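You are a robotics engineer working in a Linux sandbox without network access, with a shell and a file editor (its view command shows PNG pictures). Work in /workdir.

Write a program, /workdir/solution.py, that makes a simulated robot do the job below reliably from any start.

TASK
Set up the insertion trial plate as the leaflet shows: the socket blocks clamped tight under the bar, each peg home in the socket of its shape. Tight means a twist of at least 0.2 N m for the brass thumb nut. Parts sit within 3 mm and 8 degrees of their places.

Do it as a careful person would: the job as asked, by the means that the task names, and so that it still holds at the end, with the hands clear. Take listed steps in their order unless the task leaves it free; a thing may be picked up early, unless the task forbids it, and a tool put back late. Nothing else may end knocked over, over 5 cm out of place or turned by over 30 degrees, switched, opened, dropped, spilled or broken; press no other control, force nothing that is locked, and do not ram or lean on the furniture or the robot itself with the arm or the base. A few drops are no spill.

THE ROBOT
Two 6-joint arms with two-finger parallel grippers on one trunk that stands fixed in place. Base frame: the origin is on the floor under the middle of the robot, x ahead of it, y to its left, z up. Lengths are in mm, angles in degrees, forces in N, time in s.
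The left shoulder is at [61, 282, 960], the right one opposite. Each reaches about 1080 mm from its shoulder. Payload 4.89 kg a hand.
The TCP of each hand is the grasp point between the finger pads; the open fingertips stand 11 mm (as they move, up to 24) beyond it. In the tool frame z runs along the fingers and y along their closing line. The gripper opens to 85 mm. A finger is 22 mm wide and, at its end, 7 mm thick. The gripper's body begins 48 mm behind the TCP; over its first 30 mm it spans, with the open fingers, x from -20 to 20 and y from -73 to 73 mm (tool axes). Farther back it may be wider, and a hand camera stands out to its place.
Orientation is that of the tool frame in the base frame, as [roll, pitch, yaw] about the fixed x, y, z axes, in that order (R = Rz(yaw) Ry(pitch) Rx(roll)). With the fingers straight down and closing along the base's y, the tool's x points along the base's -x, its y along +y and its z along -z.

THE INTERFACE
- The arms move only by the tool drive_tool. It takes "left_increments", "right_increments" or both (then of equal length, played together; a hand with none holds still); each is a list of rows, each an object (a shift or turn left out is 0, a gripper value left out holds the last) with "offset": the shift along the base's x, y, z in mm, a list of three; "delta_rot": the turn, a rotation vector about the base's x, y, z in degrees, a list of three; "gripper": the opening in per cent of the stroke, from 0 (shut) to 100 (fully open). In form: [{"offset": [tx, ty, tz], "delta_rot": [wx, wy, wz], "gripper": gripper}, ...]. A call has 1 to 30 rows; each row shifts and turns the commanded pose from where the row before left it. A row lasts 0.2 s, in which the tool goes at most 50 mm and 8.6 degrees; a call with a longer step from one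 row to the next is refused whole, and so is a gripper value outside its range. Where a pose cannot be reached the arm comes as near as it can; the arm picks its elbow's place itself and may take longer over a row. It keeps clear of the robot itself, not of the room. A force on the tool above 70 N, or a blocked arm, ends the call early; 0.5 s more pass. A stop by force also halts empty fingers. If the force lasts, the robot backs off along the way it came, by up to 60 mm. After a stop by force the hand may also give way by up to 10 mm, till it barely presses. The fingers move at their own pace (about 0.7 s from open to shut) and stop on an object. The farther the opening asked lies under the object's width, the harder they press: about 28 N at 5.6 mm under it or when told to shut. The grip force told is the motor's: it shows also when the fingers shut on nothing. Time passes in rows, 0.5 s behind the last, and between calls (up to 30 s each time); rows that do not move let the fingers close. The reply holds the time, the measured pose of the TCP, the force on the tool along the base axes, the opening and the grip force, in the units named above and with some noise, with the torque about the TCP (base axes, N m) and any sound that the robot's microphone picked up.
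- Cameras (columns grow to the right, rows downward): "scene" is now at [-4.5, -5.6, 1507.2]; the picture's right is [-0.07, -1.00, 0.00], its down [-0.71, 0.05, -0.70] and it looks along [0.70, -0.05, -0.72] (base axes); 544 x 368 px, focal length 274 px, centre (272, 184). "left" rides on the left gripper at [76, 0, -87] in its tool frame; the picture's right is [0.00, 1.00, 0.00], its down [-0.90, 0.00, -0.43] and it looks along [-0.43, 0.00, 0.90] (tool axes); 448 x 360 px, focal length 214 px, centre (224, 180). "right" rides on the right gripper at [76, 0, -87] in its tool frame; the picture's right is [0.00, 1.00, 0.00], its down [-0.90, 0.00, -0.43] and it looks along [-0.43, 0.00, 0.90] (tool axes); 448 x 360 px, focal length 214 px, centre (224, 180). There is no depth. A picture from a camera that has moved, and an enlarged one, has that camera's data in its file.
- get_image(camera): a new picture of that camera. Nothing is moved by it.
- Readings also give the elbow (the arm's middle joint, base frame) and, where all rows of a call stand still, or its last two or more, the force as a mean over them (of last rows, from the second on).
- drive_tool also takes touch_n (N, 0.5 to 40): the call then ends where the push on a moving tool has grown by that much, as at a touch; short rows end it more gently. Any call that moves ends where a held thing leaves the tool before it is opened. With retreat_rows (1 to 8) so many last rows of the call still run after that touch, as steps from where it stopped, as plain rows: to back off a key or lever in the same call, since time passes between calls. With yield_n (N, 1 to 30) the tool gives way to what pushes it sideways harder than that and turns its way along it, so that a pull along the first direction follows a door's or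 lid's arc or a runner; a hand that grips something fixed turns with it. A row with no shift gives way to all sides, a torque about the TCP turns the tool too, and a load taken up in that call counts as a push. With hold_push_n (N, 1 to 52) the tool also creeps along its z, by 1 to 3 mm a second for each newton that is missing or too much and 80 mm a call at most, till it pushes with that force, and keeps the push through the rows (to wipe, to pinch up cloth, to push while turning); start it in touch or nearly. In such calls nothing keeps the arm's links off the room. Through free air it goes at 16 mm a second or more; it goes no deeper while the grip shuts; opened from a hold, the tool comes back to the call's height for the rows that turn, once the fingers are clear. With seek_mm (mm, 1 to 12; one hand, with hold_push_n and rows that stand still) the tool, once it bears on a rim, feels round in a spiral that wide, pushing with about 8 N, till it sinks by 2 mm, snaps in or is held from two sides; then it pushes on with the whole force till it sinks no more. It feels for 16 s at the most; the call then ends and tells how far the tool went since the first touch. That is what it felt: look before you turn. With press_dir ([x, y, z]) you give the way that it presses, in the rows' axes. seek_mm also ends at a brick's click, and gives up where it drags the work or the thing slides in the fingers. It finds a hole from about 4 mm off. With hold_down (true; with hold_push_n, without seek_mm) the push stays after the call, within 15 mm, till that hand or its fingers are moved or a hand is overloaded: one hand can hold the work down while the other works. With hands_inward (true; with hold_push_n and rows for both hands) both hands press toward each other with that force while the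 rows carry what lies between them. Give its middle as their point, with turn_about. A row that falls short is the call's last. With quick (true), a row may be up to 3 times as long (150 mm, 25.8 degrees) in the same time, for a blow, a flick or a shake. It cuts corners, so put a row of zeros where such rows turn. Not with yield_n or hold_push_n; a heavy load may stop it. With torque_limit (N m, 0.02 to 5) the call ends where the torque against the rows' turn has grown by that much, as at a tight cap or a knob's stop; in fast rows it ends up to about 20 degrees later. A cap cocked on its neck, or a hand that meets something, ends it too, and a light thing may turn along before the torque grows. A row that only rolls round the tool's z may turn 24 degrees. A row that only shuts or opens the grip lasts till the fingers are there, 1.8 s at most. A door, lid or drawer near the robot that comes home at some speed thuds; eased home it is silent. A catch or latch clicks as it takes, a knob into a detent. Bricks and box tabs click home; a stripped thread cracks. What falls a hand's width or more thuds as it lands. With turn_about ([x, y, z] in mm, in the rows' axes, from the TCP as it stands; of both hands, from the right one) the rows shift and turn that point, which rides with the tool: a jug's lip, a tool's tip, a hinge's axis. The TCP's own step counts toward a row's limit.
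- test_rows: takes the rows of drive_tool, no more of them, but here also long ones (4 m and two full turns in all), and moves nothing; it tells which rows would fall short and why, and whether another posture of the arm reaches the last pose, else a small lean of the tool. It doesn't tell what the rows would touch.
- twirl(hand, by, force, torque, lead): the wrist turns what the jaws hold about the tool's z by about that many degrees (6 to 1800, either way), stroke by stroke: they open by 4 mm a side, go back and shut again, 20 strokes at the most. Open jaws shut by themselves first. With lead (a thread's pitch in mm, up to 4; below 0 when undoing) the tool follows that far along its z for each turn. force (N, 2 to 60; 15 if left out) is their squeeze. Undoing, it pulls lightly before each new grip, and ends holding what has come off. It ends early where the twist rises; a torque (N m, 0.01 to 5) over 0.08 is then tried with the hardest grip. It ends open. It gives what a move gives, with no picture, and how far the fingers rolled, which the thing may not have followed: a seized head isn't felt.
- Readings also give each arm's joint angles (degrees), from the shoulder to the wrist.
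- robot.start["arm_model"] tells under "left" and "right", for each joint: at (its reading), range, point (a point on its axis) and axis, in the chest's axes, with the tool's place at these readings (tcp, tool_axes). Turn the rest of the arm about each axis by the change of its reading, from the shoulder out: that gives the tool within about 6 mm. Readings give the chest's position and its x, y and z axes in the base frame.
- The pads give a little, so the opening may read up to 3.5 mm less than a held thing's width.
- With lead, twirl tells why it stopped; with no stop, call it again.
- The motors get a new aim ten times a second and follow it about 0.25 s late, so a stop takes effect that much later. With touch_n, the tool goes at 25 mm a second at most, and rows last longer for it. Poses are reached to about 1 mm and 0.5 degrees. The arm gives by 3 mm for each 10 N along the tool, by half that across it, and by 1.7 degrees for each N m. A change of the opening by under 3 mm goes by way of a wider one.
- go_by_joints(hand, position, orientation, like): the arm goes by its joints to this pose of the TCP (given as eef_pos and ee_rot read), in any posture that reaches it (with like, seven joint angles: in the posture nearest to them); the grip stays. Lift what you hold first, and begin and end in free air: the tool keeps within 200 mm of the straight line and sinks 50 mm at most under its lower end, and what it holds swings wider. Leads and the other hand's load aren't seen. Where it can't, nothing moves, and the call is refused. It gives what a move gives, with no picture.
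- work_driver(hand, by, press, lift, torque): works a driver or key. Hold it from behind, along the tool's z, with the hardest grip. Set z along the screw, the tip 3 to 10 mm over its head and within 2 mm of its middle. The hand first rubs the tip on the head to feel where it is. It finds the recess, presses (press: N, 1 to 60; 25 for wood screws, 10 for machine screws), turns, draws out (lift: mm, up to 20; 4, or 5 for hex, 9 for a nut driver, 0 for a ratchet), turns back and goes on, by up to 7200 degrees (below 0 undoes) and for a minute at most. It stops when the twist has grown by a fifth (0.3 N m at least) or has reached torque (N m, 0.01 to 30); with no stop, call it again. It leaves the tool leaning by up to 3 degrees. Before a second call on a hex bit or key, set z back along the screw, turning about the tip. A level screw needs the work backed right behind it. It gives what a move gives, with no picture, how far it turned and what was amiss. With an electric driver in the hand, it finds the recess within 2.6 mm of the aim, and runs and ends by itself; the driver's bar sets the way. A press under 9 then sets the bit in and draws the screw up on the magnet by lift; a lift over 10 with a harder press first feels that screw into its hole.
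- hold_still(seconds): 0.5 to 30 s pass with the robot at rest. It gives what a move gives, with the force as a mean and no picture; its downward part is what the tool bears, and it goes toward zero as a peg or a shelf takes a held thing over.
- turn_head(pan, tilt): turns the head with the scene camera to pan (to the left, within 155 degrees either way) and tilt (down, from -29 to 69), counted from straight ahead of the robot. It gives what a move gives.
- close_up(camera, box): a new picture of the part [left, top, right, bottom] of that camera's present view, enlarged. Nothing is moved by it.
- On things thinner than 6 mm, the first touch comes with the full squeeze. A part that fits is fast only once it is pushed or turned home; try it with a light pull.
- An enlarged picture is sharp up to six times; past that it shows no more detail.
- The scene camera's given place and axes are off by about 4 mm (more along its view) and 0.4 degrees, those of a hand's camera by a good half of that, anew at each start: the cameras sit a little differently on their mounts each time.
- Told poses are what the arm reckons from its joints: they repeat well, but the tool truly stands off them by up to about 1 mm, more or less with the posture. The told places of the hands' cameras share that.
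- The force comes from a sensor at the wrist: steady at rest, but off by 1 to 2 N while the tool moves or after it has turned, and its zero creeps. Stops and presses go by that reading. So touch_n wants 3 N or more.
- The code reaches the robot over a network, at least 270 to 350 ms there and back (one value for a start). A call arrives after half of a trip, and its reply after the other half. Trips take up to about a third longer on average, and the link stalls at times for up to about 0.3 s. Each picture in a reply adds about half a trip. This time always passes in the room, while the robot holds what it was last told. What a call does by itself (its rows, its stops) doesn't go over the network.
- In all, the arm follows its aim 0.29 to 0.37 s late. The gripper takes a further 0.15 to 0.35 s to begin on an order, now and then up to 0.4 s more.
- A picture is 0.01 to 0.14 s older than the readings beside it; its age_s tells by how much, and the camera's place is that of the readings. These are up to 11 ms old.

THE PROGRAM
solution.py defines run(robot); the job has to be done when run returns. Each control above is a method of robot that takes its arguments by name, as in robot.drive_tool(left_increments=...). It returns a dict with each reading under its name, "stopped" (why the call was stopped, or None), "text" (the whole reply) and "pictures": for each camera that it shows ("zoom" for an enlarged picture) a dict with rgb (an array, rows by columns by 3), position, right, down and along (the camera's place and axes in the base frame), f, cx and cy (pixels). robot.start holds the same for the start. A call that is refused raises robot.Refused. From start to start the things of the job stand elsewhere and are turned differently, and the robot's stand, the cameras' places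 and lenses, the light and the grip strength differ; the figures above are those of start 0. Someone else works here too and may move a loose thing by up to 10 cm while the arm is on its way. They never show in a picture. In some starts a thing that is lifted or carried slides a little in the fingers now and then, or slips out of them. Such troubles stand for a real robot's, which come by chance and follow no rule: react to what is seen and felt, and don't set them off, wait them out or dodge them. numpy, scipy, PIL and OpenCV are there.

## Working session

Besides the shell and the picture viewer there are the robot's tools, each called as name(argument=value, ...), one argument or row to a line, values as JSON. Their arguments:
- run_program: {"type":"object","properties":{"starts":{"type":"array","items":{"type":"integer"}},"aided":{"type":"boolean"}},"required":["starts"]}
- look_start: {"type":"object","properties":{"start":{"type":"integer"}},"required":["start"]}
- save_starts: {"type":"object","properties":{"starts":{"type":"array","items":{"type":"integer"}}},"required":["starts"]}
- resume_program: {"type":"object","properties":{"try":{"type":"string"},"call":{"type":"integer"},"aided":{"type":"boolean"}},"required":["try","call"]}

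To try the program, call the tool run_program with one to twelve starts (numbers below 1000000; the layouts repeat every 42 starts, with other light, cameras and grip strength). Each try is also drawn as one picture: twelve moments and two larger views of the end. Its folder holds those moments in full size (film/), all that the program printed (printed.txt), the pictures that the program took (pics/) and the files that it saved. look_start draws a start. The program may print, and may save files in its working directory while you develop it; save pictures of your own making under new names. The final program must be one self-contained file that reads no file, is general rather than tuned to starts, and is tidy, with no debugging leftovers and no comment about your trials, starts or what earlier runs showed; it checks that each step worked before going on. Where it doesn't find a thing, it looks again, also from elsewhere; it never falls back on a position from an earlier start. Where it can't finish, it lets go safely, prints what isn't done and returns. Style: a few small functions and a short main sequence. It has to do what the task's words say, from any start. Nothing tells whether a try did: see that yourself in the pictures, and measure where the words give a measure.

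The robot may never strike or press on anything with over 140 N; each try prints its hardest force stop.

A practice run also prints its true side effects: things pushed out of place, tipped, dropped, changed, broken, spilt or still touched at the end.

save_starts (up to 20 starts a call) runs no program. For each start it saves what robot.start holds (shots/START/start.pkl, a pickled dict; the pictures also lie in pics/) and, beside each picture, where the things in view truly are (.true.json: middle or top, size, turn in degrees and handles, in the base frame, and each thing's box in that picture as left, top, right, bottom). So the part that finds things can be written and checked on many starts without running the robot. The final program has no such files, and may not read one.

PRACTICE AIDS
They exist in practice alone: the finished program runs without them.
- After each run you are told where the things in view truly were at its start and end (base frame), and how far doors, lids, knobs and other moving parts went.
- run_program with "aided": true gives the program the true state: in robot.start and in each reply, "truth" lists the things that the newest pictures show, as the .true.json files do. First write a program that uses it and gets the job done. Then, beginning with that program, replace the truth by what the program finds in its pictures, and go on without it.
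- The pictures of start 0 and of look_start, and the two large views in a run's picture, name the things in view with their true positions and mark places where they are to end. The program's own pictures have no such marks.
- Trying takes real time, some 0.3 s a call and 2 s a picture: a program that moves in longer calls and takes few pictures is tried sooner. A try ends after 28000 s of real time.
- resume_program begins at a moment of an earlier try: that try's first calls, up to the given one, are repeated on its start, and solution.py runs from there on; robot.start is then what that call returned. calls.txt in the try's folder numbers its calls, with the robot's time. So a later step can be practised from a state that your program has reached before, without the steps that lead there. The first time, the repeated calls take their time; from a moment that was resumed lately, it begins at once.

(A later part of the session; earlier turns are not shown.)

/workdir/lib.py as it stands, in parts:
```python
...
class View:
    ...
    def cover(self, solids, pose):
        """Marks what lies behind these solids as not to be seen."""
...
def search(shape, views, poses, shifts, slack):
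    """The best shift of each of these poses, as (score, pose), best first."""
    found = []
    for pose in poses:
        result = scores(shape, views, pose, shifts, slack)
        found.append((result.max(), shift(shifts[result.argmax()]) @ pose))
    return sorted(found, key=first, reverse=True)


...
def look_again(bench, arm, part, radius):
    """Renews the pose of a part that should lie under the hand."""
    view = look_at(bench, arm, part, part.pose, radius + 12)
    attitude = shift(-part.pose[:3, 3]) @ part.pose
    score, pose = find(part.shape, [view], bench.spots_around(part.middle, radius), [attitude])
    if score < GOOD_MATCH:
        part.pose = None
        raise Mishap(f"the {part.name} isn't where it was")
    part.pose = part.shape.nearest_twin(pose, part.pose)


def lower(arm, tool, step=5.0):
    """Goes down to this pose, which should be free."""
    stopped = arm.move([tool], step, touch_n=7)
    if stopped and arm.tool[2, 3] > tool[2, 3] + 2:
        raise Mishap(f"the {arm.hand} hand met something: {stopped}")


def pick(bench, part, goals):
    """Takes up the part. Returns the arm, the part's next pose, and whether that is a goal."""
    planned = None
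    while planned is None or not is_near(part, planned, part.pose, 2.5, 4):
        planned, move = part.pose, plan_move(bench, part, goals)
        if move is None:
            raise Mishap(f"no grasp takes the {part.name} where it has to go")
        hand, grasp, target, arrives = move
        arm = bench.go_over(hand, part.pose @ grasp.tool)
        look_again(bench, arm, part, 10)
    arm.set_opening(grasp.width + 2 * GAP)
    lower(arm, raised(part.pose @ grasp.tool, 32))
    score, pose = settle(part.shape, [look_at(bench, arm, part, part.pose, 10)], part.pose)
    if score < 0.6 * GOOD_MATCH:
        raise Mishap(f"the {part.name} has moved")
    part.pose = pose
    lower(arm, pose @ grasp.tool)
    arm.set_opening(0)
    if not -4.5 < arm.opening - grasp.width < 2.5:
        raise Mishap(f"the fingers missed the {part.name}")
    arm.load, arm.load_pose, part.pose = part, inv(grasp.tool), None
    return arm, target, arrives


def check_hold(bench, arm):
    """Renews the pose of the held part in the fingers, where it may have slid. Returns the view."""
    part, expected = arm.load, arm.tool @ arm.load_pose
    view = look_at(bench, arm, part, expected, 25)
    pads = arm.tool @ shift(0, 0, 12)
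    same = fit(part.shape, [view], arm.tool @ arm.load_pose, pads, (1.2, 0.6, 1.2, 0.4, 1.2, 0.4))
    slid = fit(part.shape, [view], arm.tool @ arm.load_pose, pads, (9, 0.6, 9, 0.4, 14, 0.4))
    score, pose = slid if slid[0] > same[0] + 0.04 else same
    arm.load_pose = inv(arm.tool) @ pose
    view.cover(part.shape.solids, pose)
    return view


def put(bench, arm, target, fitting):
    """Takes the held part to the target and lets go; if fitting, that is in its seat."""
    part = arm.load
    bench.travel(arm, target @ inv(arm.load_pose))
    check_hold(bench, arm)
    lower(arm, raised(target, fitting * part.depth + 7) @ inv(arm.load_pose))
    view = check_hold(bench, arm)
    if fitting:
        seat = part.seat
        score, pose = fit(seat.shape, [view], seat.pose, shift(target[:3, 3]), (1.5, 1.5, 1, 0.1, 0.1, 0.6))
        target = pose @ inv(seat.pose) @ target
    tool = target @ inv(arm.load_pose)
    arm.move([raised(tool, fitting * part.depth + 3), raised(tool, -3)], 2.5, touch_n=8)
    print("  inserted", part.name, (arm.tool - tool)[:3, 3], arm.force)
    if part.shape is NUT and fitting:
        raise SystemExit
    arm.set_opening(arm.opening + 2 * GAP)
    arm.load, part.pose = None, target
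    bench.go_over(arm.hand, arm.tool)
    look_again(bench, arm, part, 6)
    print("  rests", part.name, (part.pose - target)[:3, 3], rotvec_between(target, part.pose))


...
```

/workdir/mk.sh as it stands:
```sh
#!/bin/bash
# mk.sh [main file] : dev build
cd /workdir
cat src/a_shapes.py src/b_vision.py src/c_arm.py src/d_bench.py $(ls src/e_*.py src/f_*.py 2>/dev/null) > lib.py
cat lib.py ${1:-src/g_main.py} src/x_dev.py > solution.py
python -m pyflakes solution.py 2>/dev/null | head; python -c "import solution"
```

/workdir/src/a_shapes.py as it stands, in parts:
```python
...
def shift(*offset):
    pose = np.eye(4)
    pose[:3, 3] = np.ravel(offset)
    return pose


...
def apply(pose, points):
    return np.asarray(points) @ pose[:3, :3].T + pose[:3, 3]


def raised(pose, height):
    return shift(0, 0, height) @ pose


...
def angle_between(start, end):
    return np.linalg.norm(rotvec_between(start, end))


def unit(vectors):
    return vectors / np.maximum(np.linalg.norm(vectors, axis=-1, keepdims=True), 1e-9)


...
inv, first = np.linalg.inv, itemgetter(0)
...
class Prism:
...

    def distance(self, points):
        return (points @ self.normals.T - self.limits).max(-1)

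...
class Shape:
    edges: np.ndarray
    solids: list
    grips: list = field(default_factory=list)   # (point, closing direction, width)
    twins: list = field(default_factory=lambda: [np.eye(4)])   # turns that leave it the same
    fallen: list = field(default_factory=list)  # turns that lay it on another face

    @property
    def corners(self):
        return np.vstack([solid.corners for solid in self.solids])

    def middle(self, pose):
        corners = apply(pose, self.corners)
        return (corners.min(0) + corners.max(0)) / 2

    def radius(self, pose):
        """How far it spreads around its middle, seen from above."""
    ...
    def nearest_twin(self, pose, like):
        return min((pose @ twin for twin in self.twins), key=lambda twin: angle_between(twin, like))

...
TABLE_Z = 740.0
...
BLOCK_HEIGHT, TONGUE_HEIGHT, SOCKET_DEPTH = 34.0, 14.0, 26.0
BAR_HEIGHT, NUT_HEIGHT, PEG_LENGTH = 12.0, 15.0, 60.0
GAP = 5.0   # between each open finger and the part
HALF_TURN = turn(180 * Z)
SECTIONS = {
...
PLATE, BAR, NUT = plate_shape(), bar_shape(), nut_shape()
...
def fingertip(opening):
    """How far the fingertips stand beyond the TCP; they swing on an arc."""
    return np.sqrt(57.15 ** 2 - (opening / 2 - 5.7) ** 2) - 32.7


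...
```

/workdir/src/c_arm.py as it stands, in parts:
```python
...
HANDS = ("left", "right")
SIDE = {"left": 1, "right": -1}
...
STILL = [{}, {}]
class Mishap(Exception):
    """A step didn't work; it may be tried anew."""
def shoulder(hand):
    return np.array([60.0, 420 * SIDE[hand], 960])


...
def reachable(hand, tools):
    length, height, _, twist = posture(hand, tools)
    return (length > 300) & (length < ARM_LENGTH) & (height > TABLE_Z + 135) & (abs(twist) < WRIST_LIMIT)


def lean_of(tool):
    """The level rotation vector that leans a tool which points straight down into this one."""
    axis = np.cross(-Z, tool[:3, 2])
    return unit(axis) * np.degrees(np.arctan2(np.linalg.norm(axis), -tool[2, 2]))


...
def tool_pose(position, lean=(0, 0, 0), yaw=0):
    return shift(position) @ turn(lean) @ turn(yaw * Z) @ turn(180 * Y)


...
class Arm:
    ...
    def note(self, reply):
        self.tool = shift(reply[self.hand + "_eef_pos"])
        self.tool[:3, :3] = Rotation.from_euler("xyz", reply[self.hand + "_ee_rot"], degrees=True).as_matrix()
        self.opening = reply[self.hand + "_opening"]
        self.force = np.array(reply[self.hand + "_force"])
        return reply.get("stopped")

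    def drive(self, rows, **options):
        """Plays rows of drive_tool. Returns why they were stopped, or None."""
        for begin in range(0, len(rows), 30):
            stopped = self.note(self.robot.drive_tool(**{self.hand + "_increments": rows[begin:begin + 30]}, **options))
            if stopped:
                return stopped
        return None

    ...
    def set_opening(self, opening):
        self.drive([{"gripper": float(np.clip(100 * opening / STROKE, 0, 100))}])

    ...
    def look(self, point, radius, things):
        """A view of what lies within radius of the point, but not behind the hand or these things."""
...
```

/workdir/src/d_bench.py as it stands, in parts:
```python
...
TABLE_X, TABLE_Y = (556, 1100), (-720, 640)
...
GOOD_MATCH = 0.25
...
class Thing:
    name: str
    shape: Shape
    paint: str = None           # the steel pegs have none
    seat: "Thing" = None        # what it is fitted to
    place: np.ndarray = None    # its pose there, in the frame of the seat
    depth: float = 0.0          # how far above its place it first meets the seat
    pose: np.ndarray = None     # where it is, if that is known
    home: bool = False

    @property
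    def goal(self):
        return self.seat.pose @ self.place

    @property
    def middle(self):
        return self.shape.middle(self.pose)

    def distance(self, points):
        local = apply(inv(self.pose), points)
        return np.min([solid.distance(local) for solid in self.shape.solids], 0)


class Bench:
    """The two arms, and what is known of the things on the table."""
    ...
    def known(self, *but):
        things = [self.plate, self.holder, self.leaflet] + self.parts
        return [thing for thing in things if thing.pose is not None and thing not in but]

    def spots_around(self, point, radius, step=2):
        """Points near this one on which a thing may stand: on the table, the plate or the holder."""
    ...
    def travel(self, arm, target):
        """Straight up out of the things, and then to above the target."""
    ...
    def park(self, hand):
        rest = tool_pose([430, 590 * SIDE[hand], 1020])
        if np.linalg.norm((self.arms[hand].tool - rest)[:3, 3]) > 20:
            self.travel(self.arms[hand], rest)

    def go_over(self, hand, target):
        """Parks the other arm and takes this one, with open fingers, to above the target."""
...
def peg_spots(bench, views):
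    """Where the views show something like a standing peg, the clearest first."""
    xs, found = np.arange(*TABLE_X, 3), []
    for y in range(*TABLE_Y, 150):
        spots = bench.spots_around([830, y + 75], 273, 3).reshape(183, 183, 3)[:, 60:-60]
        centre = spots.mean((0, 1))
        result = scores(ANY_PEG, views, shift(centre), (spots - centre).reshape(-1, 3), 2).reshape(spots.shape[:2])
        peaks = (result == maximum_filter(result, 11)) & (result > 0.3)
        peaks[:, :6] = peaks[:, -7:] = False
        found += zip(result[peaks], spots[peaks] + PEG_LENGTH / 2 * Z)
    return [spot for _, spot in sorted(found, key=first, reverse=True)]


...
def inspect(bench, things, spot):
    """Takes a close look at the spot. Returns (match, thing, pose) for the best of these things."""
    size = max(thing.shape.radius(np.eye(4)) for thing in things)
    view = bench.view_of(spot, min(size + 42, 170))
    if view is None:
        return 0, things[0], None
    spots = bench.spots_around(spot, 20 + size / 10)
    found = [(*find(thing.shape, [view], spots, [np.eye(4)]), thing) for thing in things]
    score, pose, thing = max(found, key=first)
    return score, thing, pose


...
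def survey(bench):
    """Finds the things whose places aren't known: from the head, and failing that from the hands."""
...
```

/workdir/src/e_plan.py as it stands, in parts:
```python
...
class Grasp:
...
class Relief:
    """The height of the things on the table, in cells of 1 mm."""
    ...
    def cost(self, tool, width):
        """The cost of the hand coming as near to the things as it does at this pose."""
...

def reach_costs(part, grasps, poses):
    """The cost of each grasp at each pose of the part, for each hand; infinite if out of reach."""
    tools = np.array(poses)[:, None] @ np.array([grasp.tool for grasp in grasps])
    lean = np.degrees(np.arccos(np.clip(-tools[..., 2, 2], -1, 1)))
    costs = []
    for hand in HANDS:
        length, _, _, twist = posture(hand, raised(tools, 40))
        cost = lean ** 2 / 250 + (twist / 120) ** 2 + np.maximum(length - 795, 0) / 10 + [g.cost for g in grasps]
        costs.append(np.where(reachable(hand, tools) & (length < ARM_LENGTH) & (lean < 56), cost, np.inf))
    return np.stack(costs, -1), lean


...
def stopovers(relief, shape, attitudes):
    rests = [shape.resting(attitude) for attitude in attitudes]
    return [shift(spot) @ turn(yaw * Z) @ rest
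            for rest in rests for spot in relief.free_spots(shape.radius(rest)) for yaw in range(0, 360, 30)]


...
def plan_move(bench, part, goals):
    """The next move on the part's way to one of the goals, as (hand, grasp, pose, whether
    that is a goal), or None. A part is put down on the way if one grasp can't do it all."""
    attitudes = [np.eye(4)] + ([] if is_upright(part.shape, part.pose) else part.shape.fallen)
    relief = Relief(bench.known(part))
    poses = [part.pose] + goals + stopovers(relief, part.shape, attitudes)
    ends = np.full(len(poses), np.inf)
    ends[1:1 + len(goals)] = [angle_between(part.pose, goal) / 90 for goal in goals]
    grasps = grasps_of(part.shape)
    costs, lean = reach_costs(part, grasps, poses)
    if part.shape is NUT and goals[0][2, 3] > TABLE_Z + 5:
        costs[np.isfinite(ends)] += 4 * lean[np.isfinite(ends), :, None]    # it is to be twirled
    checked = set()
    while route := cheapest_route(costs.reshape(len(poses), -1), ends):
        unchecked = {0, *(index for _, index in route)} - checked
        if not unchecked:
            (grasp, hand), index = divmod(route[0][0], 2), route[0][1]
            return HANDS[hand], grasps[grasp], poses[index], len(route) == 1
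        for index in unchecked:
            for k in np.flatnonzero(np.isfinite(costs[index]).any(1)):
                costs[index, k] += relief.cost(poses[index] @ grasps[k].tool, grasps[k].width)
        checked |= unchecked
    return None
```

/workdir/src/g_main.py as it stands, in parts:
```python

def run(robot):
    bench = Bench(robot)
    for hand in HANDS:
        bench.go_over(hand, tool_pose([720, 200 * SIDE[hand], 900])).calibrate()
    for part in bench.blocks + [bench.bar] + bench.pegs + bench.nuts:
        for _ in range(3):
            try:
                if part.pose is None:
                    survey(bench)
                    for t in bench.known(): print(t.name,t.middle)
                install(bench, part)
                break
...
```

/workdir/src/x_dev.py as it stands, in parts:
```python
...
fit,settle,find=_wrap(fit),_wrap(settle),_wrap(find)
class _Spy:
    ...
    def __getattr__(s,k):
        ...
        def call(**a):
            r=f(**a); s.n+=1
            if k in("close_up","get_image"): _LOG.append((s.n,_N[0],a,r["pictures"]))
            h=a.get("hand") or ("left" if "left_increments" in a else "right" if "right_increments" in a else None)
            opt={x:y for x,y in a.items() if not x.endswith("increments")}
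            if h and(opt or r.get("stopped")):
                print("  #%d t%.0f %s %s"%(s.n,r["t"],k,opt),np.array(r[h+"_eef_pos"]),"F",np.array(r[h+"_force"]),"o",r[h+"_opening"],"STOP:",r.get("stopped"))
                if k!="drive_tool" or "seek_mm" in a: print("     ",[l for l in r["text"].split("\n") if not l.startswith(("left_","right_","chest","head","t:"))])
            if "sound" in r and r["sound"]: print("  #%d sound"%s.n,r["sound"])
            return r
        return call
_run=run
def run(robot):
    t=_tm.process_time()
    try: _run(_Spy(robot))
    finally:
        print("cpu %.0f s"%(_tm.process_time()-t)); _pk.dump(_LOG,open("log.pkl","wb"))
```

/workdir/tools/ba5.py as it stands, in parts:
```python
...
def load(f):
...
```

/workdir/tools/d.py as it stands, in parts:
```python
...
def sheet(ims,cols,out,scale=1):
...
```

View /workdir/runs/013_start0/film.png

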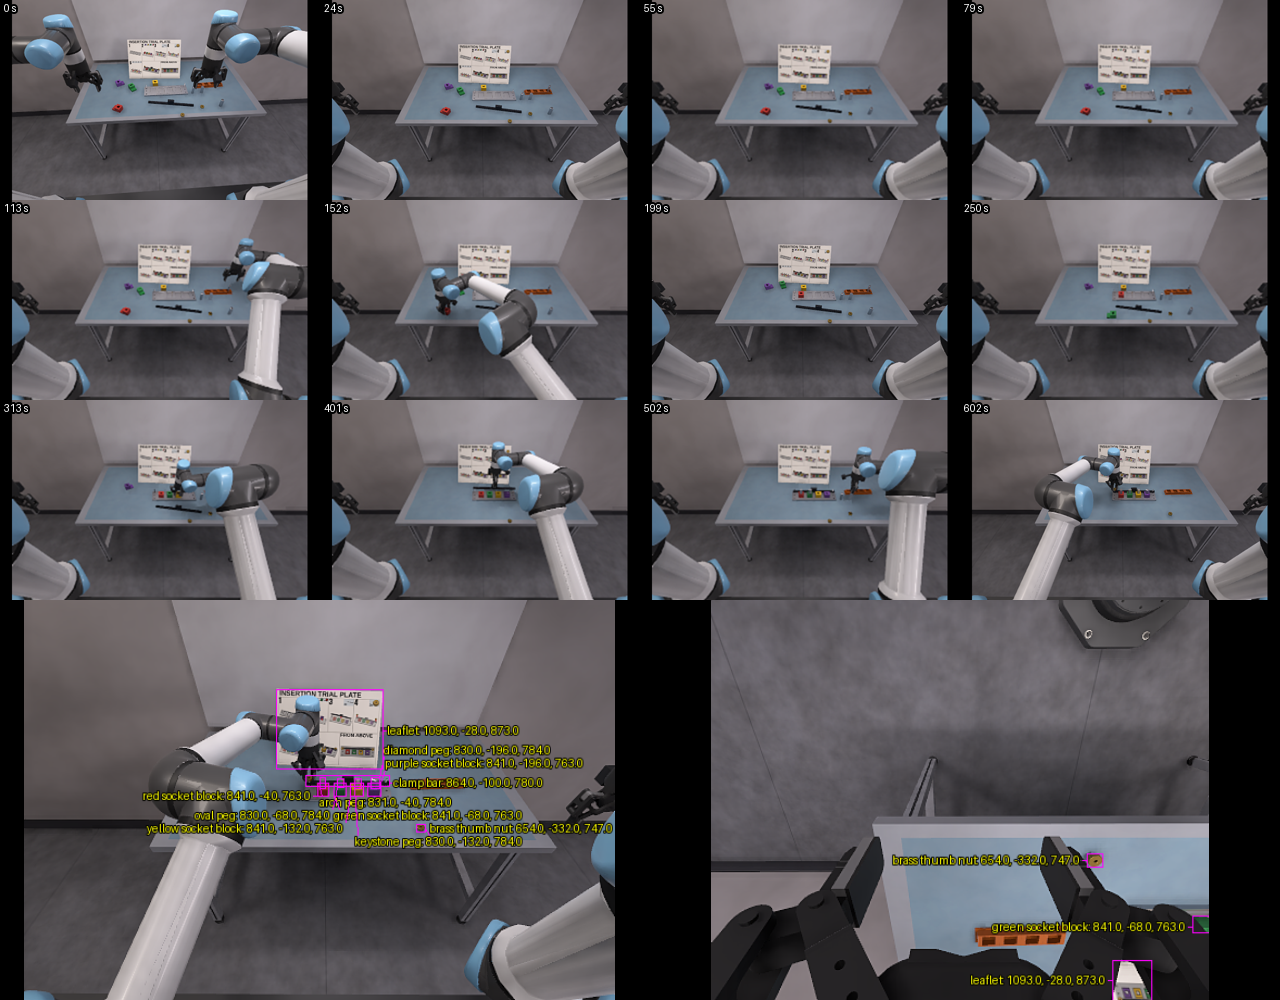

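```bash
cd /workdir
cat > src/x6.py <<'E'

def run(robot):
    def show(r): print("  ",r["t"],r["left_eef_pos"],r["left_ee_rot"],r["left_force"],r["left_torque"],r["left_opening"],r["left_joint angles"][-1],r.get("stopped"))
    show(robot.start)
    for k in range(4):
        r=robot.twirl(hand="left",by=720,force=15,torque=0.3,lead=1.0)
        show(r)
        if k==0: print(r["text"]); print(r.keys())
        robot.close_up(camera="left",box=[170,160,278,250])
        if r.get("stopped"): break
E
./mk.sh src/x6.py
```

```text
(no output)
```

resume_program(
  try="013_start0",
  call=239,
)

```text
start 0: the program ran to its end; ended at 815 s after 8 calls; force stops 0; side effects: none; picture: runs/014_start0/film.png
truly, at the start (base frame, mm): red socket block middle [674.0, 239.0, 757.0], turned -26.0 degrees; arch peg middle [662.0, -461.0, 770.0], turned 11.0 degrees; green socket block middle [878.0, 154.0, 757.0], turned 123.0 degrees; yellow socket block middle [927.0, -23.0, 757.0], turned -87.0 degrees; keystone peg middle [805.0, -365.0, 770.0], turned 82.0 degrees; purple socket block middle [940.0, 255.0, 757.0], turned -153.0 degrees; diamond peg middle [804.0, -299.0, 770.0], turned 139.0 degrees; clamp bar middle [700.0, -123.0, 760.0], turned 81.0 degrees; brass thumb nut middle [593.0, -186.0, 747.0], turned -102.0 degrees; brass thumb nut middle [654.0, -332.0, 747.0], turned 22.0 degrees
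truly, at the end (base frame, mm): red socket block middle [841.0, -4.0, 763.0], turned -90.0 degrees; arch peg middle [831.0, -4.0, 784.0], turned -90.0 degrees; green socket block middle [841.0, -68.0, 763.0], turned -90.0 degrees; oval peg middle [830.0, -68.0, 784.0], turned -90.0 degrees; yellow socket block middle [841.0, -132.0, 763.0], turned -90.0 degrees; keystone peg middle [830.0, -132.0, 784.0], turned -90.0 degrees; purple socket block middle [841.0, -196.0, 763.0], turned -90.0 degrees; diamond peg middle [830.0, -196.0, 784.0], turned 90.0 degrees; clamp bar middle [864.0, -99.0, 789.0], turned 90.0 degrees; brass thumb nut middle [864.0, 46.0, 778.0], turned -91.0 degrees; brass thumb nut middle [654.0, -332.0, 747.0], turned 22.0 degrees; leaflet middle [1093.0, -28.0, 873.0], turned -94.0 degrees
3, 'lead': 1.0} [863.6  46.1 804.1] F [-3.9  4.2  2.4] o 37.6 STOP: None
      ['fingers rolled: 720.0', 'strokes: 5']
   645.9 [863.6, 46.1, 804.1] [179.1, -1.2, 30.2] [-3.9, 4.2, 2.4] [-0.57, -0.43, 0.09] 37.6 -133.5 None
t: 645.9
left_eef_pos: [863.6, 46.1, 804.1]
left_ee_rot: [179.1, -1.2, 30.2]
left_force: [-3.9, 4.2, 2.4]
left_mean force: [-3.62, 4.12, 2.4]
left_torque: [-0.57, -0.43, 0.09]
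left_opening: 37.6
left_grip_force: 0.0
left_joint angles: [16.3, 66.0, 0.0, 37.2, 104.6, 90.3, -133.5]
left_elbow: [431.3, 304.0, 1133.1]
right_eef_pos: [430.4, -588.9, 1020.3]
right_ee_rot: [-179.9, 0.2, 179.8]
right_force: [0.5, -1.2, -2.4]
right_mean force: [0.48, -1.38, -2.39]
right_torque: [0.12, 0.08, -0.04]
right_opening: 85.1
right_grip_force: 0.1
right_joint angles: [-43.7, -12.5, 0.0, 119.2, 107.0, 89.9, -43.6]
right_elbow: [-2.0, -350.9, 1375.0]
chest position: [-0.1, 0.1, 959.9]
chest axes: [[1.0, 0.0, 0.0], [0.0, 1.0, 0.0], [0.0, 0.0, 1.0]]
head pan, tilt: [-0.1, 44.0]
fingers rolled: 720.0
strokes: 5
dict_keys(['stopped', 'text', 't', 'left_eef_pos', 'left_ee_rot', 'left_force', 'left_mean force', 'left_torque', 'left_opening', 'left_grip_force', 'left_joint angles', 'left_elbow', 'right_eef_pos', 'right_ee_rot', 'right_force', 'right_mean force', 'right_torque', 'right_opening', 'right_grip_force', 'right_joint angles', 'right_elbow', 'chest position', 'chest axes', 'head pan, tilt', 'fingers rolled', 'strokes', 'pictures'])
  #3 t699 twirl {'hand': 'left', 'by': 720, 'force': 15, 'torque': 0.3, 'lead': 1.0} [863.5  46.3 802.3] F [-3.9  4.3  2.7] o 37.6 STOP: None
      ['fingers rolled: 720.0', 'strokes: 5']
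   698.7 [863.5, 46.3, 802.3] [178.6, -1.1, 30.2] [-3.9, 4.3, 2.7] [-0.61, -0.43, 0.08] 37.6 -133.6 None
  #5 t751 twirl {'hand': 'left', 'by': 720, 'force': 15, 'torque': 0.3, 'lead': 1.0} [864.7  46.5 801.4] F [-3.3  3.8  2.9] o 37.6 STOP: None
      ['fingers rolled: 720.0', 'strokes: 5']
   751.4 [864.7, 46.5, 801.4] [178.4, -0.9, 30.1] [-3.3, 3.8, 2.9] [-0.52, -0.35, 0.08] 37.6 -133.8 None
  #7 t815 twirl {'hand': 'left', 'by': 720, 'force': 15, 'torque': 0.3, 'lead': 1.0} [863.6  46.2 799.2] F [-3.4  4.   3.1] o 37.0 STOP: the twist at the wrist rose to the torque asked for
      ['fingers rolled: 693.0', 'strokes: 6', 'stopped: the twist at the wrist rose to the torque asked for']
   814.7 [863.6, 46.2, 799.2] [178.4, 0.2, 68.1] [-3.4, 4.0, 3.1] [-0.54, -0.38, 0.07] 37.0 -95.8 the twist at the wrist rose to the torque asked for
cpu 0 s
```

```bash
cd /workdir
ls pics | head -40; ls runs | head -30; ls runs/00[1-4]*/pics | head -40
```

```text
M.pkl
a.png
b.png
fixed.pkl
p0.pkl
sheet0.png
002_start1
003_start0
004_start1
004_start12
004_start13
004_start14
004_start15
004_start16
004_start17
004_start18
004_start2
004_start4
004_start5
004_start9
005_start0
006_start0
007_start0
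008_start0
009_start43
009_start44
009_start45
009_start46
009_start47
009_start48
009_start49
009_start50
009_start51
009_start52
009_start53
009_start54
runs/002_start1/pics:
000_left.json
000_left.png
000_right.json
000_right.png
000_scene.json
000_scene.png

runs/003_start0/pics:
000_left.json
000_left.png
000_right.json
000_right.png
000_scene.json
000_scene.png
001_zoom.json
001_zoom.png
002_zoom.json
002_zoom.png
003_zoom.json
003_zoom.png
004_zoom.json
004_zoom.png
005_zoom.json
005_zoom.png
006_zoom.json
006_zoom.png
007_zoom.json
007_zoom.png
008_zoom.json
008_zoom.png
009_zoom.json
009_zoom.png
012_scene.json
012_scene.png

runs/004_start1/pics:
000_left.json
000_left.png
000_right.json
```

```bash
cd /workdir && python -c "
import sys;sys.path.insert(0,'tools')
from d import *
ims=[cv2.imread('runs/003_start0/pics/%03d_zoom.png'%k)[...,::-1] for k in range(1,7)]
sheet(ims,3,'a.png')"
```

```text
(no output)
```

View /workdir/pics/a.png

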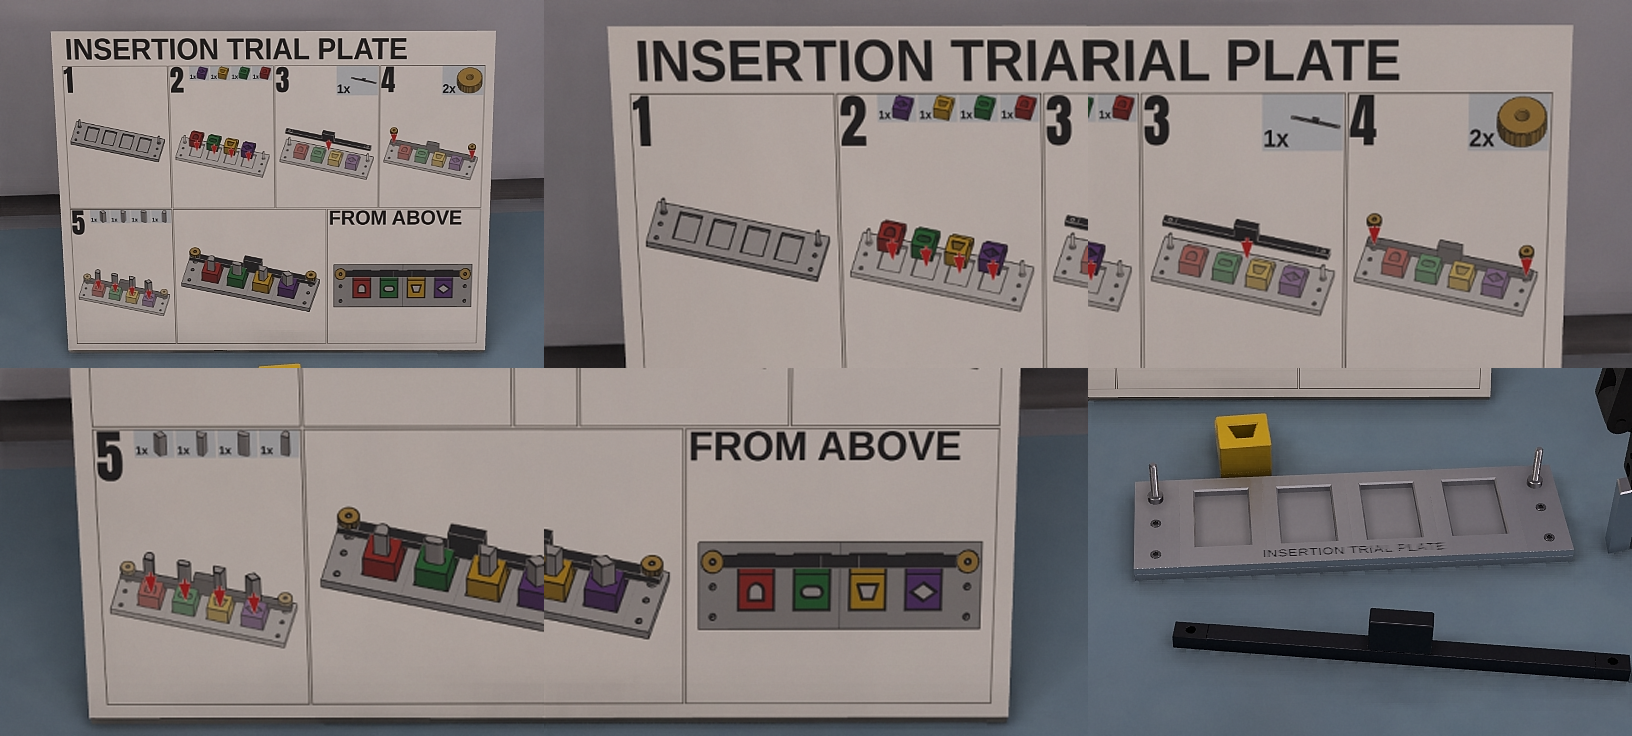

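```bash
cd /workdir && cp -r src /tmp/src_v1 && python - <<'E'
p='src/d_bench.py';s=open(p).read()
s=s.replace("""    pose: np.ndarray = None     # where it is, if that is known
    home: bool = False
""","""    pose: np.ndarray = None     # where it is, if that is known
    last: np.ndarray = None     # where it was last seen or let go, if it is lost
    home: bool = False
""")
s=s.replace("""    def distance(self, points):
        local""","""    def lose(self, last):
        self.pose, self.last, self.home = None, last, False

    def distance(self, points):
        local""")
s=s.replace("""    found = [(*find(thing.shape, [view], spots, [np.eye(4)]), thing) for thing in things]
""","""    found = [(*find(thing.shape, [view], spots, [np.eye(4)] + thing.shape.fallen * (thing.last is not None)), thing)
             for thing in things]
""")
s=s.replace("    xs, found = np.arange(*TABLE_X, 3), []\n","    found = []\n")
open(p,'w').write(s)

p='src/e_plan.py';s=open(p).read()
s=s.replace("def reach_costs(part, grasps, poses):","def reach_costs(grasps, poses):")
s=s.replace("    return np.stack(costs, -1), lean\n","    return np.stack(costs, -1)\n")
s=s.replace("""    costs, lean = reach_costs(part, grasps, poses)
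    if part.shape is NUT and goals[0][2, 3] > TABLE_Z + 5:
        costs[np.isfinite(ends)] += 4 * lean[np.isfinite(ends), :, None]    # it is to be twirled
""","""    costs = reach_costs(grasps, poses)
""")
open(p,'w').write(s)

p='src/c_arm.py';s=open(p).read()
s=s.replace("""    @property
    def solids(self):""","""    def twirl(self, by, torque):
        \"\"\"Turns the nut between the fingers. Returns how far, and whether the torque was reached.\"\"\"
        reply = self.robot.twirl(hand=self.hand, by=float(by), torque=torque, lead=float(np.copysign(THREAD_PITCH, by)))
        stopped = self.note(reply)
        if stopped and "twist" not in stopped:
            raise Mishap(f"the {self.hand} hand was stopped: {stopped}")
        return abs(reply["fingers rolled"]), bool(stopped)

    @property
    def solids(self):""")
open(p,'w').write(s)

p='src/a_shapes.py';s=open(p).read()
s=s.replace("BAR_HEIGHT, NUT_HEIGHT, PEG_LENGTH = 12.0, 15.0, 60.0\n","BAR_HEIGHT, NUT_HEIGHT, PEG_LENGTH = 12.0, 15.0, 60.0\nTHREAD_PITCH, THREAD_START = 1.0, 5.5   # a nut meets the thread this far above the bar\n")
open(p,'w').write(s)
E
cat > src/f_work.py <<'E'

# ------------------------------------------------------------------ handling parts

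PUSH = {"hold_push_n": 10, "press_dir": [0, 0, -1]}


def is_near(part, pose, other, distance, angle):
    other = part.shape.nearest_twin(other, pose)
    return (np.linalg.norm(part.shape.middle(pose) - part.shape.middle(other)) < distance
            and angle_between(pose, other) < angle)


def look_at(arm, part, pose, margin, things):
    radius = np.linalg.norm(np.ptp(part.shape.corners, axis=0)) / 2
    return arm.look(part.shape.middle(pose), min(radius + margin, 150), things)


def look_again(bench, arm, part):
    """Renews the pose of a loose part that should lie under the hand."""
    view = look_at(arm, part, part.pose, 22, bench.known(part))
    attitude = shift(-part.pose[:3, 3]) @ part.pose
    score, pose = find(part.shape, [view], bench.spots_around(part.middle, 10), [attitude])
    if score < GOOD_MATCH:
        part.lose(part.pose)
        raise Mishap(f"the {part.name} isn't where it was")
    part.pose = part.shape.nearest_twin(pose, part.pose)


def confirm(bench, arm, part):
    """Fits the pose of a part that should be just where it is thought to be."""
    score, pose = settle(part.shape, [look_at(arm, part, part.pose, 12, bench.known(part))], part.pose)
    if score < 0.7 * GOOD_MATCH:
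        part.lose(part.pose)
        raise Mishap(f"the {part.name} has moved")
    return pose


def lower(arm, tool):
    """Goes down to this pose, which should be free."""
    stopped = arm.move([tool], 5, touch_n=7)
    if stopped and arm.tool[2, 3] > tool[2, 3] + 2:
        raise Mishap(f"the {arm.hand} hand was stopped: {stopped}")


def pick(bench, part, goals):
    """Takes up the part. Returns the arm, the part's next pose, and whether that is a goal."""
    for _ in range(3):
        planned, move = part.pose, plan_move(bench, part, goals)
        if move is None:
            raise Mishap(f"no grasp takes the {part.name} where it has to go")
        hand, grasp, target, arrives = move
        arm = bench.go_over(hand, part.pose @ grasp.tool)
        look_again(bench, arm, part)
        if is_near(part, planned, part.pose, 3, 4):
            break
    arm.set_opening(grasp.width + 2 * GAP)
    lower(arm, raised(part.pose @ grasp.tool, 32))
    part.pose = confirm(bench, arm, part)
    lower(arm, part.pose @ grasp.tool)
    arm.set_opening(0)
    part.lose(part.pose)
    if not -4.5 < arm.opening - grasp.width < 2.5:
        arm.set_opening(grasp.width + 2 * GAP)
        raise Mishap(f"the fingers missed the {part.name}")
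    arm.load, arm.load_pose, arm.load_width = part, inv(grasp.tool), arm.opening
    return arm, target, arrives


def check_hold(bench, arm):
    """Renews the pose of the held part in the fingers, where it may have slid. Returns the view."""
    part, expected = arm.load, arm.tool @ arm.load_pose
    view = look_at(arm, part, expected, 25, bench.known(part.seat))
    pads = arm.tool @ shift(0, 0, 12)
    same = fit(part.shape, [view], arm.tool @ arm.load_pose, pads, (1.2, 0.6, 1.2, 0.4, 1.2, 0.4))
    slid = fit(part.shape, [view], arm.tool @ arm.load_pose, pads, (9, 0.6, 9, 0.4, 14, 0.4))
    score, pose = slid if slid[0] > same[0] + 0.04 else same
    arm.load_pose = inv(arm.tool) @ pose
    view.cover(part.shape.solids, pose)
    return view


def bring(bench, arm, target, height):
    """Takes the held part to this height over the target. Returns a view of both."""
    bench.travel(arm, target @ inv(arm.load_pose))
    check_hold(bench, arm)
    lower(arm, raised(target, height) @ inv(arm.load_pose))
    return check_hold(bench, arm)


def release(bench, arm, pose):
    part = arm.load
    arm.set_opening(arm.opening + 2 * GAP)
    arm.load, part.pose = None, pose
    bench.go_over(arm.hand, arm.tool)


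def put_down(bench, arm, target):
    part = arm.load
    bring(bench, arm, target, 9)
    arm.move([raised(target, -6) @ inv(arm.load_pose)], 2.5, touch_n=5)
    release(bench, arm, target)
    look_again(bench, arm, part)


def fit_in(bench, arm, target):
    """Pushes the held part into its seat; if it stays on the rim, it feels for the way in."""
    part, seat = arm.load, arm.load.seat
    view = bring(bench, arm, target, part.depth + 7)
    _, seen = fit(seat.shape, [view], seat.pose, shift(target[:3, 3]), (1.5, 1.5, 1, 0.1, 0.1, 0.6))
    target = seen @ inv(seat.pose) @ target
    tool = target @ inv(arm.load_pose)
    arm.move([raised(tool, part.depth + 3), tool], 2.5, touch_n=8)
    for options in (PUSH, PUSH | {"seek_mm": 3}):
        arm.drive(3 * STILL, **options)
        height = arm.tool[2, 3] - tool[2, 3]
        print("  inserted", part.name, (arm.tool - tool)[:3, 3], arm.force)
        if height < 2.5 + (part.shape is NUT) * THREAD_START:
            release(bench, arm, raised(target, height))
            confirm(bench, arm, part)
            part.home = True
            return
    raise Mishap(f"the {part.name} didn't go in")


def carry(bench, part, goals, deliver):
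    """Takes the part to one of the goals, by way of the table if one grasp can't do it all."""
    for _ in range(4):
        arm, target, arrives = pick(bench, part, goals)
        print(part.name, arm.hand, "lean", lean_of(arm.tool), "to", target[:3, 3], arrives)
        (deliver if arrives else put_down)(bench, arm, target)
        if arrives:
            return
    raise Mishap(f"the {part.name} gets no nearer to its place")


def set_aside(bench, part):
    carry(bench, part, stopovers(Relief(bench.known()), part.shape, [np.eye(4)]), put_down)


def let_go(bench, arm):
    """Puts what the hand still holds down on a free spot."""
    if arm.load and arm.opening > arm.load_width - 4:
        relief, grasp = Relief(bench.known()), Grasp(inv(arm.load_pose), round(arm.opening))
        poses = stopovers(relief, arm.load.shape, [np.eye(4)] + arm.load.shape.fallen)
        costs = reach_costs([grasp], poses)[:, 0, HANDS.index(arm.hand)]
        costs += [min(relief.cost(pose @ grasp.tool, grasp.width), 99) for pose in poses]
        put_down(bench, arm, poses[costs.argmin()])
    arm.load = None


# ------------------------------------------------------------------ the steps

TIGHT, SNUG = 0.35, 0.08    # N m


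def calibrate(bench, hand):
    spot = [720, 200 * SIDE[hand], 900] + np.random.uniform(-60, 60, 3) * [1, 1, 0]
    if not bench.go_over(hand, tool_pose(spot)).calibrate():
        raise Mishap(f"the {hand} camera doesn't show the fingers clearly")


def need(bench, *things):
    if any(thing.pose is None for thing in things):
        survey(bench)
        for t in bench.known(): print(t.name, t.middle)
    for thing in things:
        if thing.pose is None:
            raise Mishap(f"the {thing.name} isn't to be seen")


def clear_plate(bench):
    """Sets aside the loose parts that are on the plate, or in the fingers' way round the studs."""
    for part in bench.parts:
        if part.pose is not None and not part.home:
            outline = apply(part.pose, part.shape.edges[:, :3])
            studs = [np.linalg.norm((outline - nut.goal[:3, 3]), axis=1).min() for nut in bench.nuts]
            if part.middle[2] > TABLE_Z and (bench.plate.distance(outline * [1, 1, 0] + (TABLE_Z + 1) * Z).min() < 0 or min(studs) < 38):
                set_aside(bench, part)


def install(bench, part):
    need(bench, bench.plate, part)
    clear_plate(bench)
    carry(bench, part, [part.goal @ twin for twin in part.shape.twins], fit_in)


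def reach_for_nut(bench, nut):
    """Brings open fingers round the nut, with the tool as upright as the arm's reach allows."""
    hand = HANDS[int(nut.middle[1] < 0)]
    outward = unit((nut.middle - shoulder(hand)) * [1, 1, 0])
    for lean in range(16):
        tool = tool_pose([0, 0, 0], lean * np.cross(outward, Z))
        tool = shift(0, 0, 10) @ tool @ shift(0, 0, 6 - lean / 2 - fingertip(25))
        if reachable(hand, shift(nut.pose[:3, 3]) @ tool):
            break
    arm = bench.go_over(hand, shift(nut.pose[:3, 3]) @ tool)
    arm.set_opening(25 + 2 * GAP)
    lower(arm, shift(nut.pose[:3, 3] + 25 * Z) @ tool)
    lower(arm, shift(confirm(bench, arm, nut)[:3, 3]) @ tool)
    print("  nut lean", lean)
    return arm


def run_down(bench, nut, gap):
    """Turns the nut down till it is this far above the bar, or, if it bears before, backs it off a little."""
    arm = reach_for_nut(bench, nut)
    turns = (nut.pose[2, 3] - nut.goal[2, 3] - gap) / THREAD_PITCH
    while turns > 0.05:
        rolled, bears = arm.twirl(360 * min(turns, 5), SNUG)
        turns -= rolled / 360
        nut.pose = raised(nut.pose, -THREAD_PITCH * rolled / 360)
        if bears:
            arm.twirl(-50, SNUG)
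            break
    print("  nut at", nut.pose[2, 3] - nut.goal[2, 3])


def tighten(bench, nut):
    arm = reach_for_nut(bench, nut)
    rolled, tight = arm.twirl(1080, TIGHT)
    nut.pose = raised(nut.pose, -THREAD_PITCH * rolled / 360)
    print("  nut at", nut.pose[2, 3] - nut.goal[2, 3])
    if not tight:
        raise Mishap(f"the {nut.name} isn't tight yet")
    nut.pose = nut.goal


def attempt(bench, step, *arguments):
    """Tries the step until it works. Returns whether it did."""
    for _ in range(5):
        try:
            for arm in bench.arms.values():
                let_go(bench, arm)
            step(bench, *arguments)
            return True
        except Mishap as mishap:
            print("MISHAP", mishap)
    return False
E
cat > src/g_main.py <<'E'


def run(robot):
    bench = Bench(robot)
    left, right = bench.nuts
    steps = [(calibrate, hand) for hand in HANDS]
    steps += [(install, part) for part in bench.blocks + [bench.bar] + bench.nuts]
    steps += [(run_down, left, 1.0), (run_down, right, -3.0), (tighten, left), (tighten, right)]
    steps += [(install, peg) for peg in bench.pegs]
    for step in steps:
        if not attempt(bench, *step):
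            print("NOT DONE", step[0].__name__, getattr(step[1], "name", ""))
            break
    else:
        print("ALL DONE")
    for hand in HANDS:
        bench.park(hand)
E
python - <<'E'
p='/workdir/src/x_dev.py';s=open(p).read()
s=s.replace('''_run=run
def run(robot):
    t=_tm.process_time()
    try: _run(_Spy(robot))
    finally:
        print("cpu %.0f s"%(_tm.process_time()-t)); _pk.dump(_LOG,open("log.pkl","wb"))''','''_run=run
import builtins as _b
_OUT=open("dev.txt","w") if __name__!="solution" else None
_KEY=[]
def print(*a):
    line=" ".join(str(x) for x in a); _OUT.write(line+"\\n"); _OUT.flush()
    if line.startswith(("MISHAP","NOT DONE","ALL DONE","Not","Try","The ")): _KEY.append(line[:150])
def run(robot):
    t=_tm.process_time()
    try: _run(_Spy(robot))
    finally:
        _b.print("\\n".join(_KEY[-10:]),"cpu %.0f s"%(_tm.process_time()-t)); _pk.dump(_LOG,open("log.pkl","wb"))''')
s=s.replace('''            if h and(opt or r.get("stopped")):''','''            if h and(opt or r.get("stopped") or 1):''')
s=s.replace('''"STOP:",r.get("stopped"))''','''*(["STOP:",r["stopped"][:170]] if r.get("stopped") else []))''')
s=s.replace('''            if "sound" in r and r["sound"]: print("  #%d sound"%s.n,r["sound"])''','''            for key in r:
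                if "sound" in key or "heard" in key: print("  #%d"%s.n,key,r[key])''')
open(p,'w').write(s)
E
./mk.sh; ls
```

```text
lib.py
mk.sh
pics
runs
shots
solution.py
src
start0
tools
```

run_program(
  starts=[0,46,51],
)

```text
start 0: the program ran to its end; ended at 1148 s after 291 calls; force stops 0; side effects: none; picture: runs/015_start0/film.png
truly, at the start (base frame, mm): red socket block middle [674.0, 239.0, 757.0], turned -26.0 degrees; arch peg middle [662.0, -461.0, 770.0], turned 11.0 degrees; green socket block middle [878.0, 154.0, 757.0], turned 123.0 degrees; yellow socket block middle [927.0, -23.0, 757.0], turned -87.0 degrees; keystone peg middle [805.0, -365.0, 770.0], turned 82.0 degrees; purple socket block middle [940.0, 255.0, 757.0], turned -153.0 degrees; diamond peg middle [804.0, -299.0, 770.0], turned 139.0 degrees; clamp bar middle [700.0, -123.0, 760.0], turned 81.0 degrees; brass thumb nut middle [593.0, -186.0, 747.0], turned -102.0 degrees; brass thumb nut middle [654.0, -332.0, 747.0], turned 22.0 degrees
truly, at the end (base frame, mm): red socket block middle [841.0, -4.0, 763.0], turned -90.0 degrees; arch peg middle [831.0, -4.0, 784.0], turned -90.0 degrees; green socket block middle [841.0, -68.0, 763.0], turned -90.0 degrees; oval peg middle [830.0, -68.0, 784.0], turned -90.0 degrees; yellow socket block middle [841.0, -132.0, 763.0], turned -90.0 degrees; keystone peg middle [830.0, -131.0, 784.0], turned -90.0 degrees; purple socket block middle [841.0, -196.0, 763.0], turned -90.0 degrees; diamond peg middle [830.0, -196.0, 784.0], turned 90.0 degrees; clamp bar middle [864.0, -100.0, 780.0], turned 90.0 degrees; brass thumb nut middle [864.0, 46.0, 780.0], turned 18.0 degrees; brass thumb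 nut middle [864.0, -246.0, 779.0], turned -76.0 degrees
MISHAP the left hand was stopped: it turns too hard, or the strokes slip, at about 0.22 N m
MISHAP the left hand was stopped: it turns too hard, or the strokes slip, at about 0.33 N m
ALL DONE cpu 81 s

start 46: the program ran to its end; ended at 183 s after 76 calls; force stops 0; side effects: none; picture: runs/015_start46/film.png
truly, at the start (base frame, mm): red socket block middle [757.0, 149.0, 757.0], turned -99.0 degrees; arch peg middle [892.0, -631.0, 770.0], turned 51.0 degrees; green socket block middle [869.0, 83.0, 757.0], turned -135.0 degrees; yellow socket block middle [800.0, 277.0, 757.0], turned -97.0 degrees; keystone peg middle [803.0, -322.0, 770.0], turned -88.0 degrees; purple socket block middle [738.0, 64.0, 757.0], turned -65.0 degrees; diamond peg middle [669.0, -428.0, 770.0], turned -91.0 degrees; clamp bar middle [759.0, -141.0, 760.0], turned -86.0 degrees; brass thumb nut middle [688.0, -195.0, 747.0], turned 3.0 degrees; brass thumb nut middle [823.0, -246.0, 747.0], turned 40.0 degrees
truly, at the end (base frame, mm): red socket block middle [891.0, -54.0, 763.0], turned -90.0 degrees; arch peg middle [892.0, -631.0, 770.0], turned 51.0 degrees; green socket block middle [852.0, 91.0, 760.0], turned -66.0 degrees; yellow socket block middle [800.0, 277.0, 757.0], turned -97.0 degrees; keystone peg middle [803.0, -322.0, 770.0], turned -88.0 degrees; purple socket block middle [738.0, 64.0, 757.0], turned -65.0 degrees; diamond peg middle [669.0, -428.0, 770.0], turned -91.0 degrees; clamp bar middle [759.0, -141.0, 760.0], turned -86.0 degrees; brass thumb nut middle [688.0, -195.0, 747.0], turned 3.0 degrees; brass thumb nut middle [823.0, -246.0, 747.0], turned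 40.0 degrees
MISHAP the right arm was stopped: stopped in row 8 (right hand): the held thing left the tool; the commanded pose is now the measured one
MISHAP no grasp takes the green block where it has to go
MISHAP no grasp takes the green block where it has to go
MISHAP no grasp takes the green block where it has to go
MISHAP no grasp takes the green block where it has to go
NOT DONE install green block cpu 29 s

start 51: the program ran to its end; ended at 1252 s after 365 calls; force stops 0; side effects: none; picture: runs/015_start51/film.png
truly, at the start (base frame, mm): red socket block middle [924.0, 201.0, 757.0], turned -98.0 degrees; arch peg middle [778.0, -87.0, 770.0], turned -118.0 degrees; green socket block middle [715.0, 419.0, 757.0], turned 118.0 degrees; oval peg middle [793.0, -385.0, 774.0], turned -36.0 degrees; yellow socket block middle [1013.0, 377.0, 757.0], turned -176.0 degrees; keystone peg middle [791.0, 42.0, 770.0], turned -162.0 degrees; purple socket block middle [786.0, 212.0, 757.0], turned -166.0 degrees; diamond peg middle [881.0, 40.0, 776.0], turned -48.0 degrees; clamp bar middle [728.0, -1.0, 760.0], turned 90.0 degrees; brass thumb nut middle [775.0, -157.0, 747.0], turned 56.0 degrees; brass thumb nut middle [866.0, -175.0, 747.0], turned 158.0 degrees; peg holder middle [788.0, -310.0, 749.0], turned -86.0 degrees
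truly, at the end (base frame, mm): red socket block middle [891.0, 96.0, 763.0], turned -90.0 degrees; green socket block middle [891.0, 32.0, 763.0], turned -90.0 degrees; oval peg middle [880.0, 32.0, 784.0], turned -90.0 degrees; yellow socket block middle [891.0, -32.0, 763.0], turned -90.0 degrees; keystone peg middle [880.0, -31.0, 784.0], turned -90.0 degrees; purple socket block middle [891.0, -96.0, 763.0], turned -90.0 degrees; diamond peg middle [880.0, -96.0, 784.0], turned -90.0 degrees; clamp bar middle [913.0, 1.0, 781.0], turned 90.0 degrees; brass thumb nut middle [914.0, -146.0, 781.0], turned 16.0 degrees
MISHAP the green block has moved
MISHAP the right nut isn't tight yet
ALL DONE cpu 96 s
```

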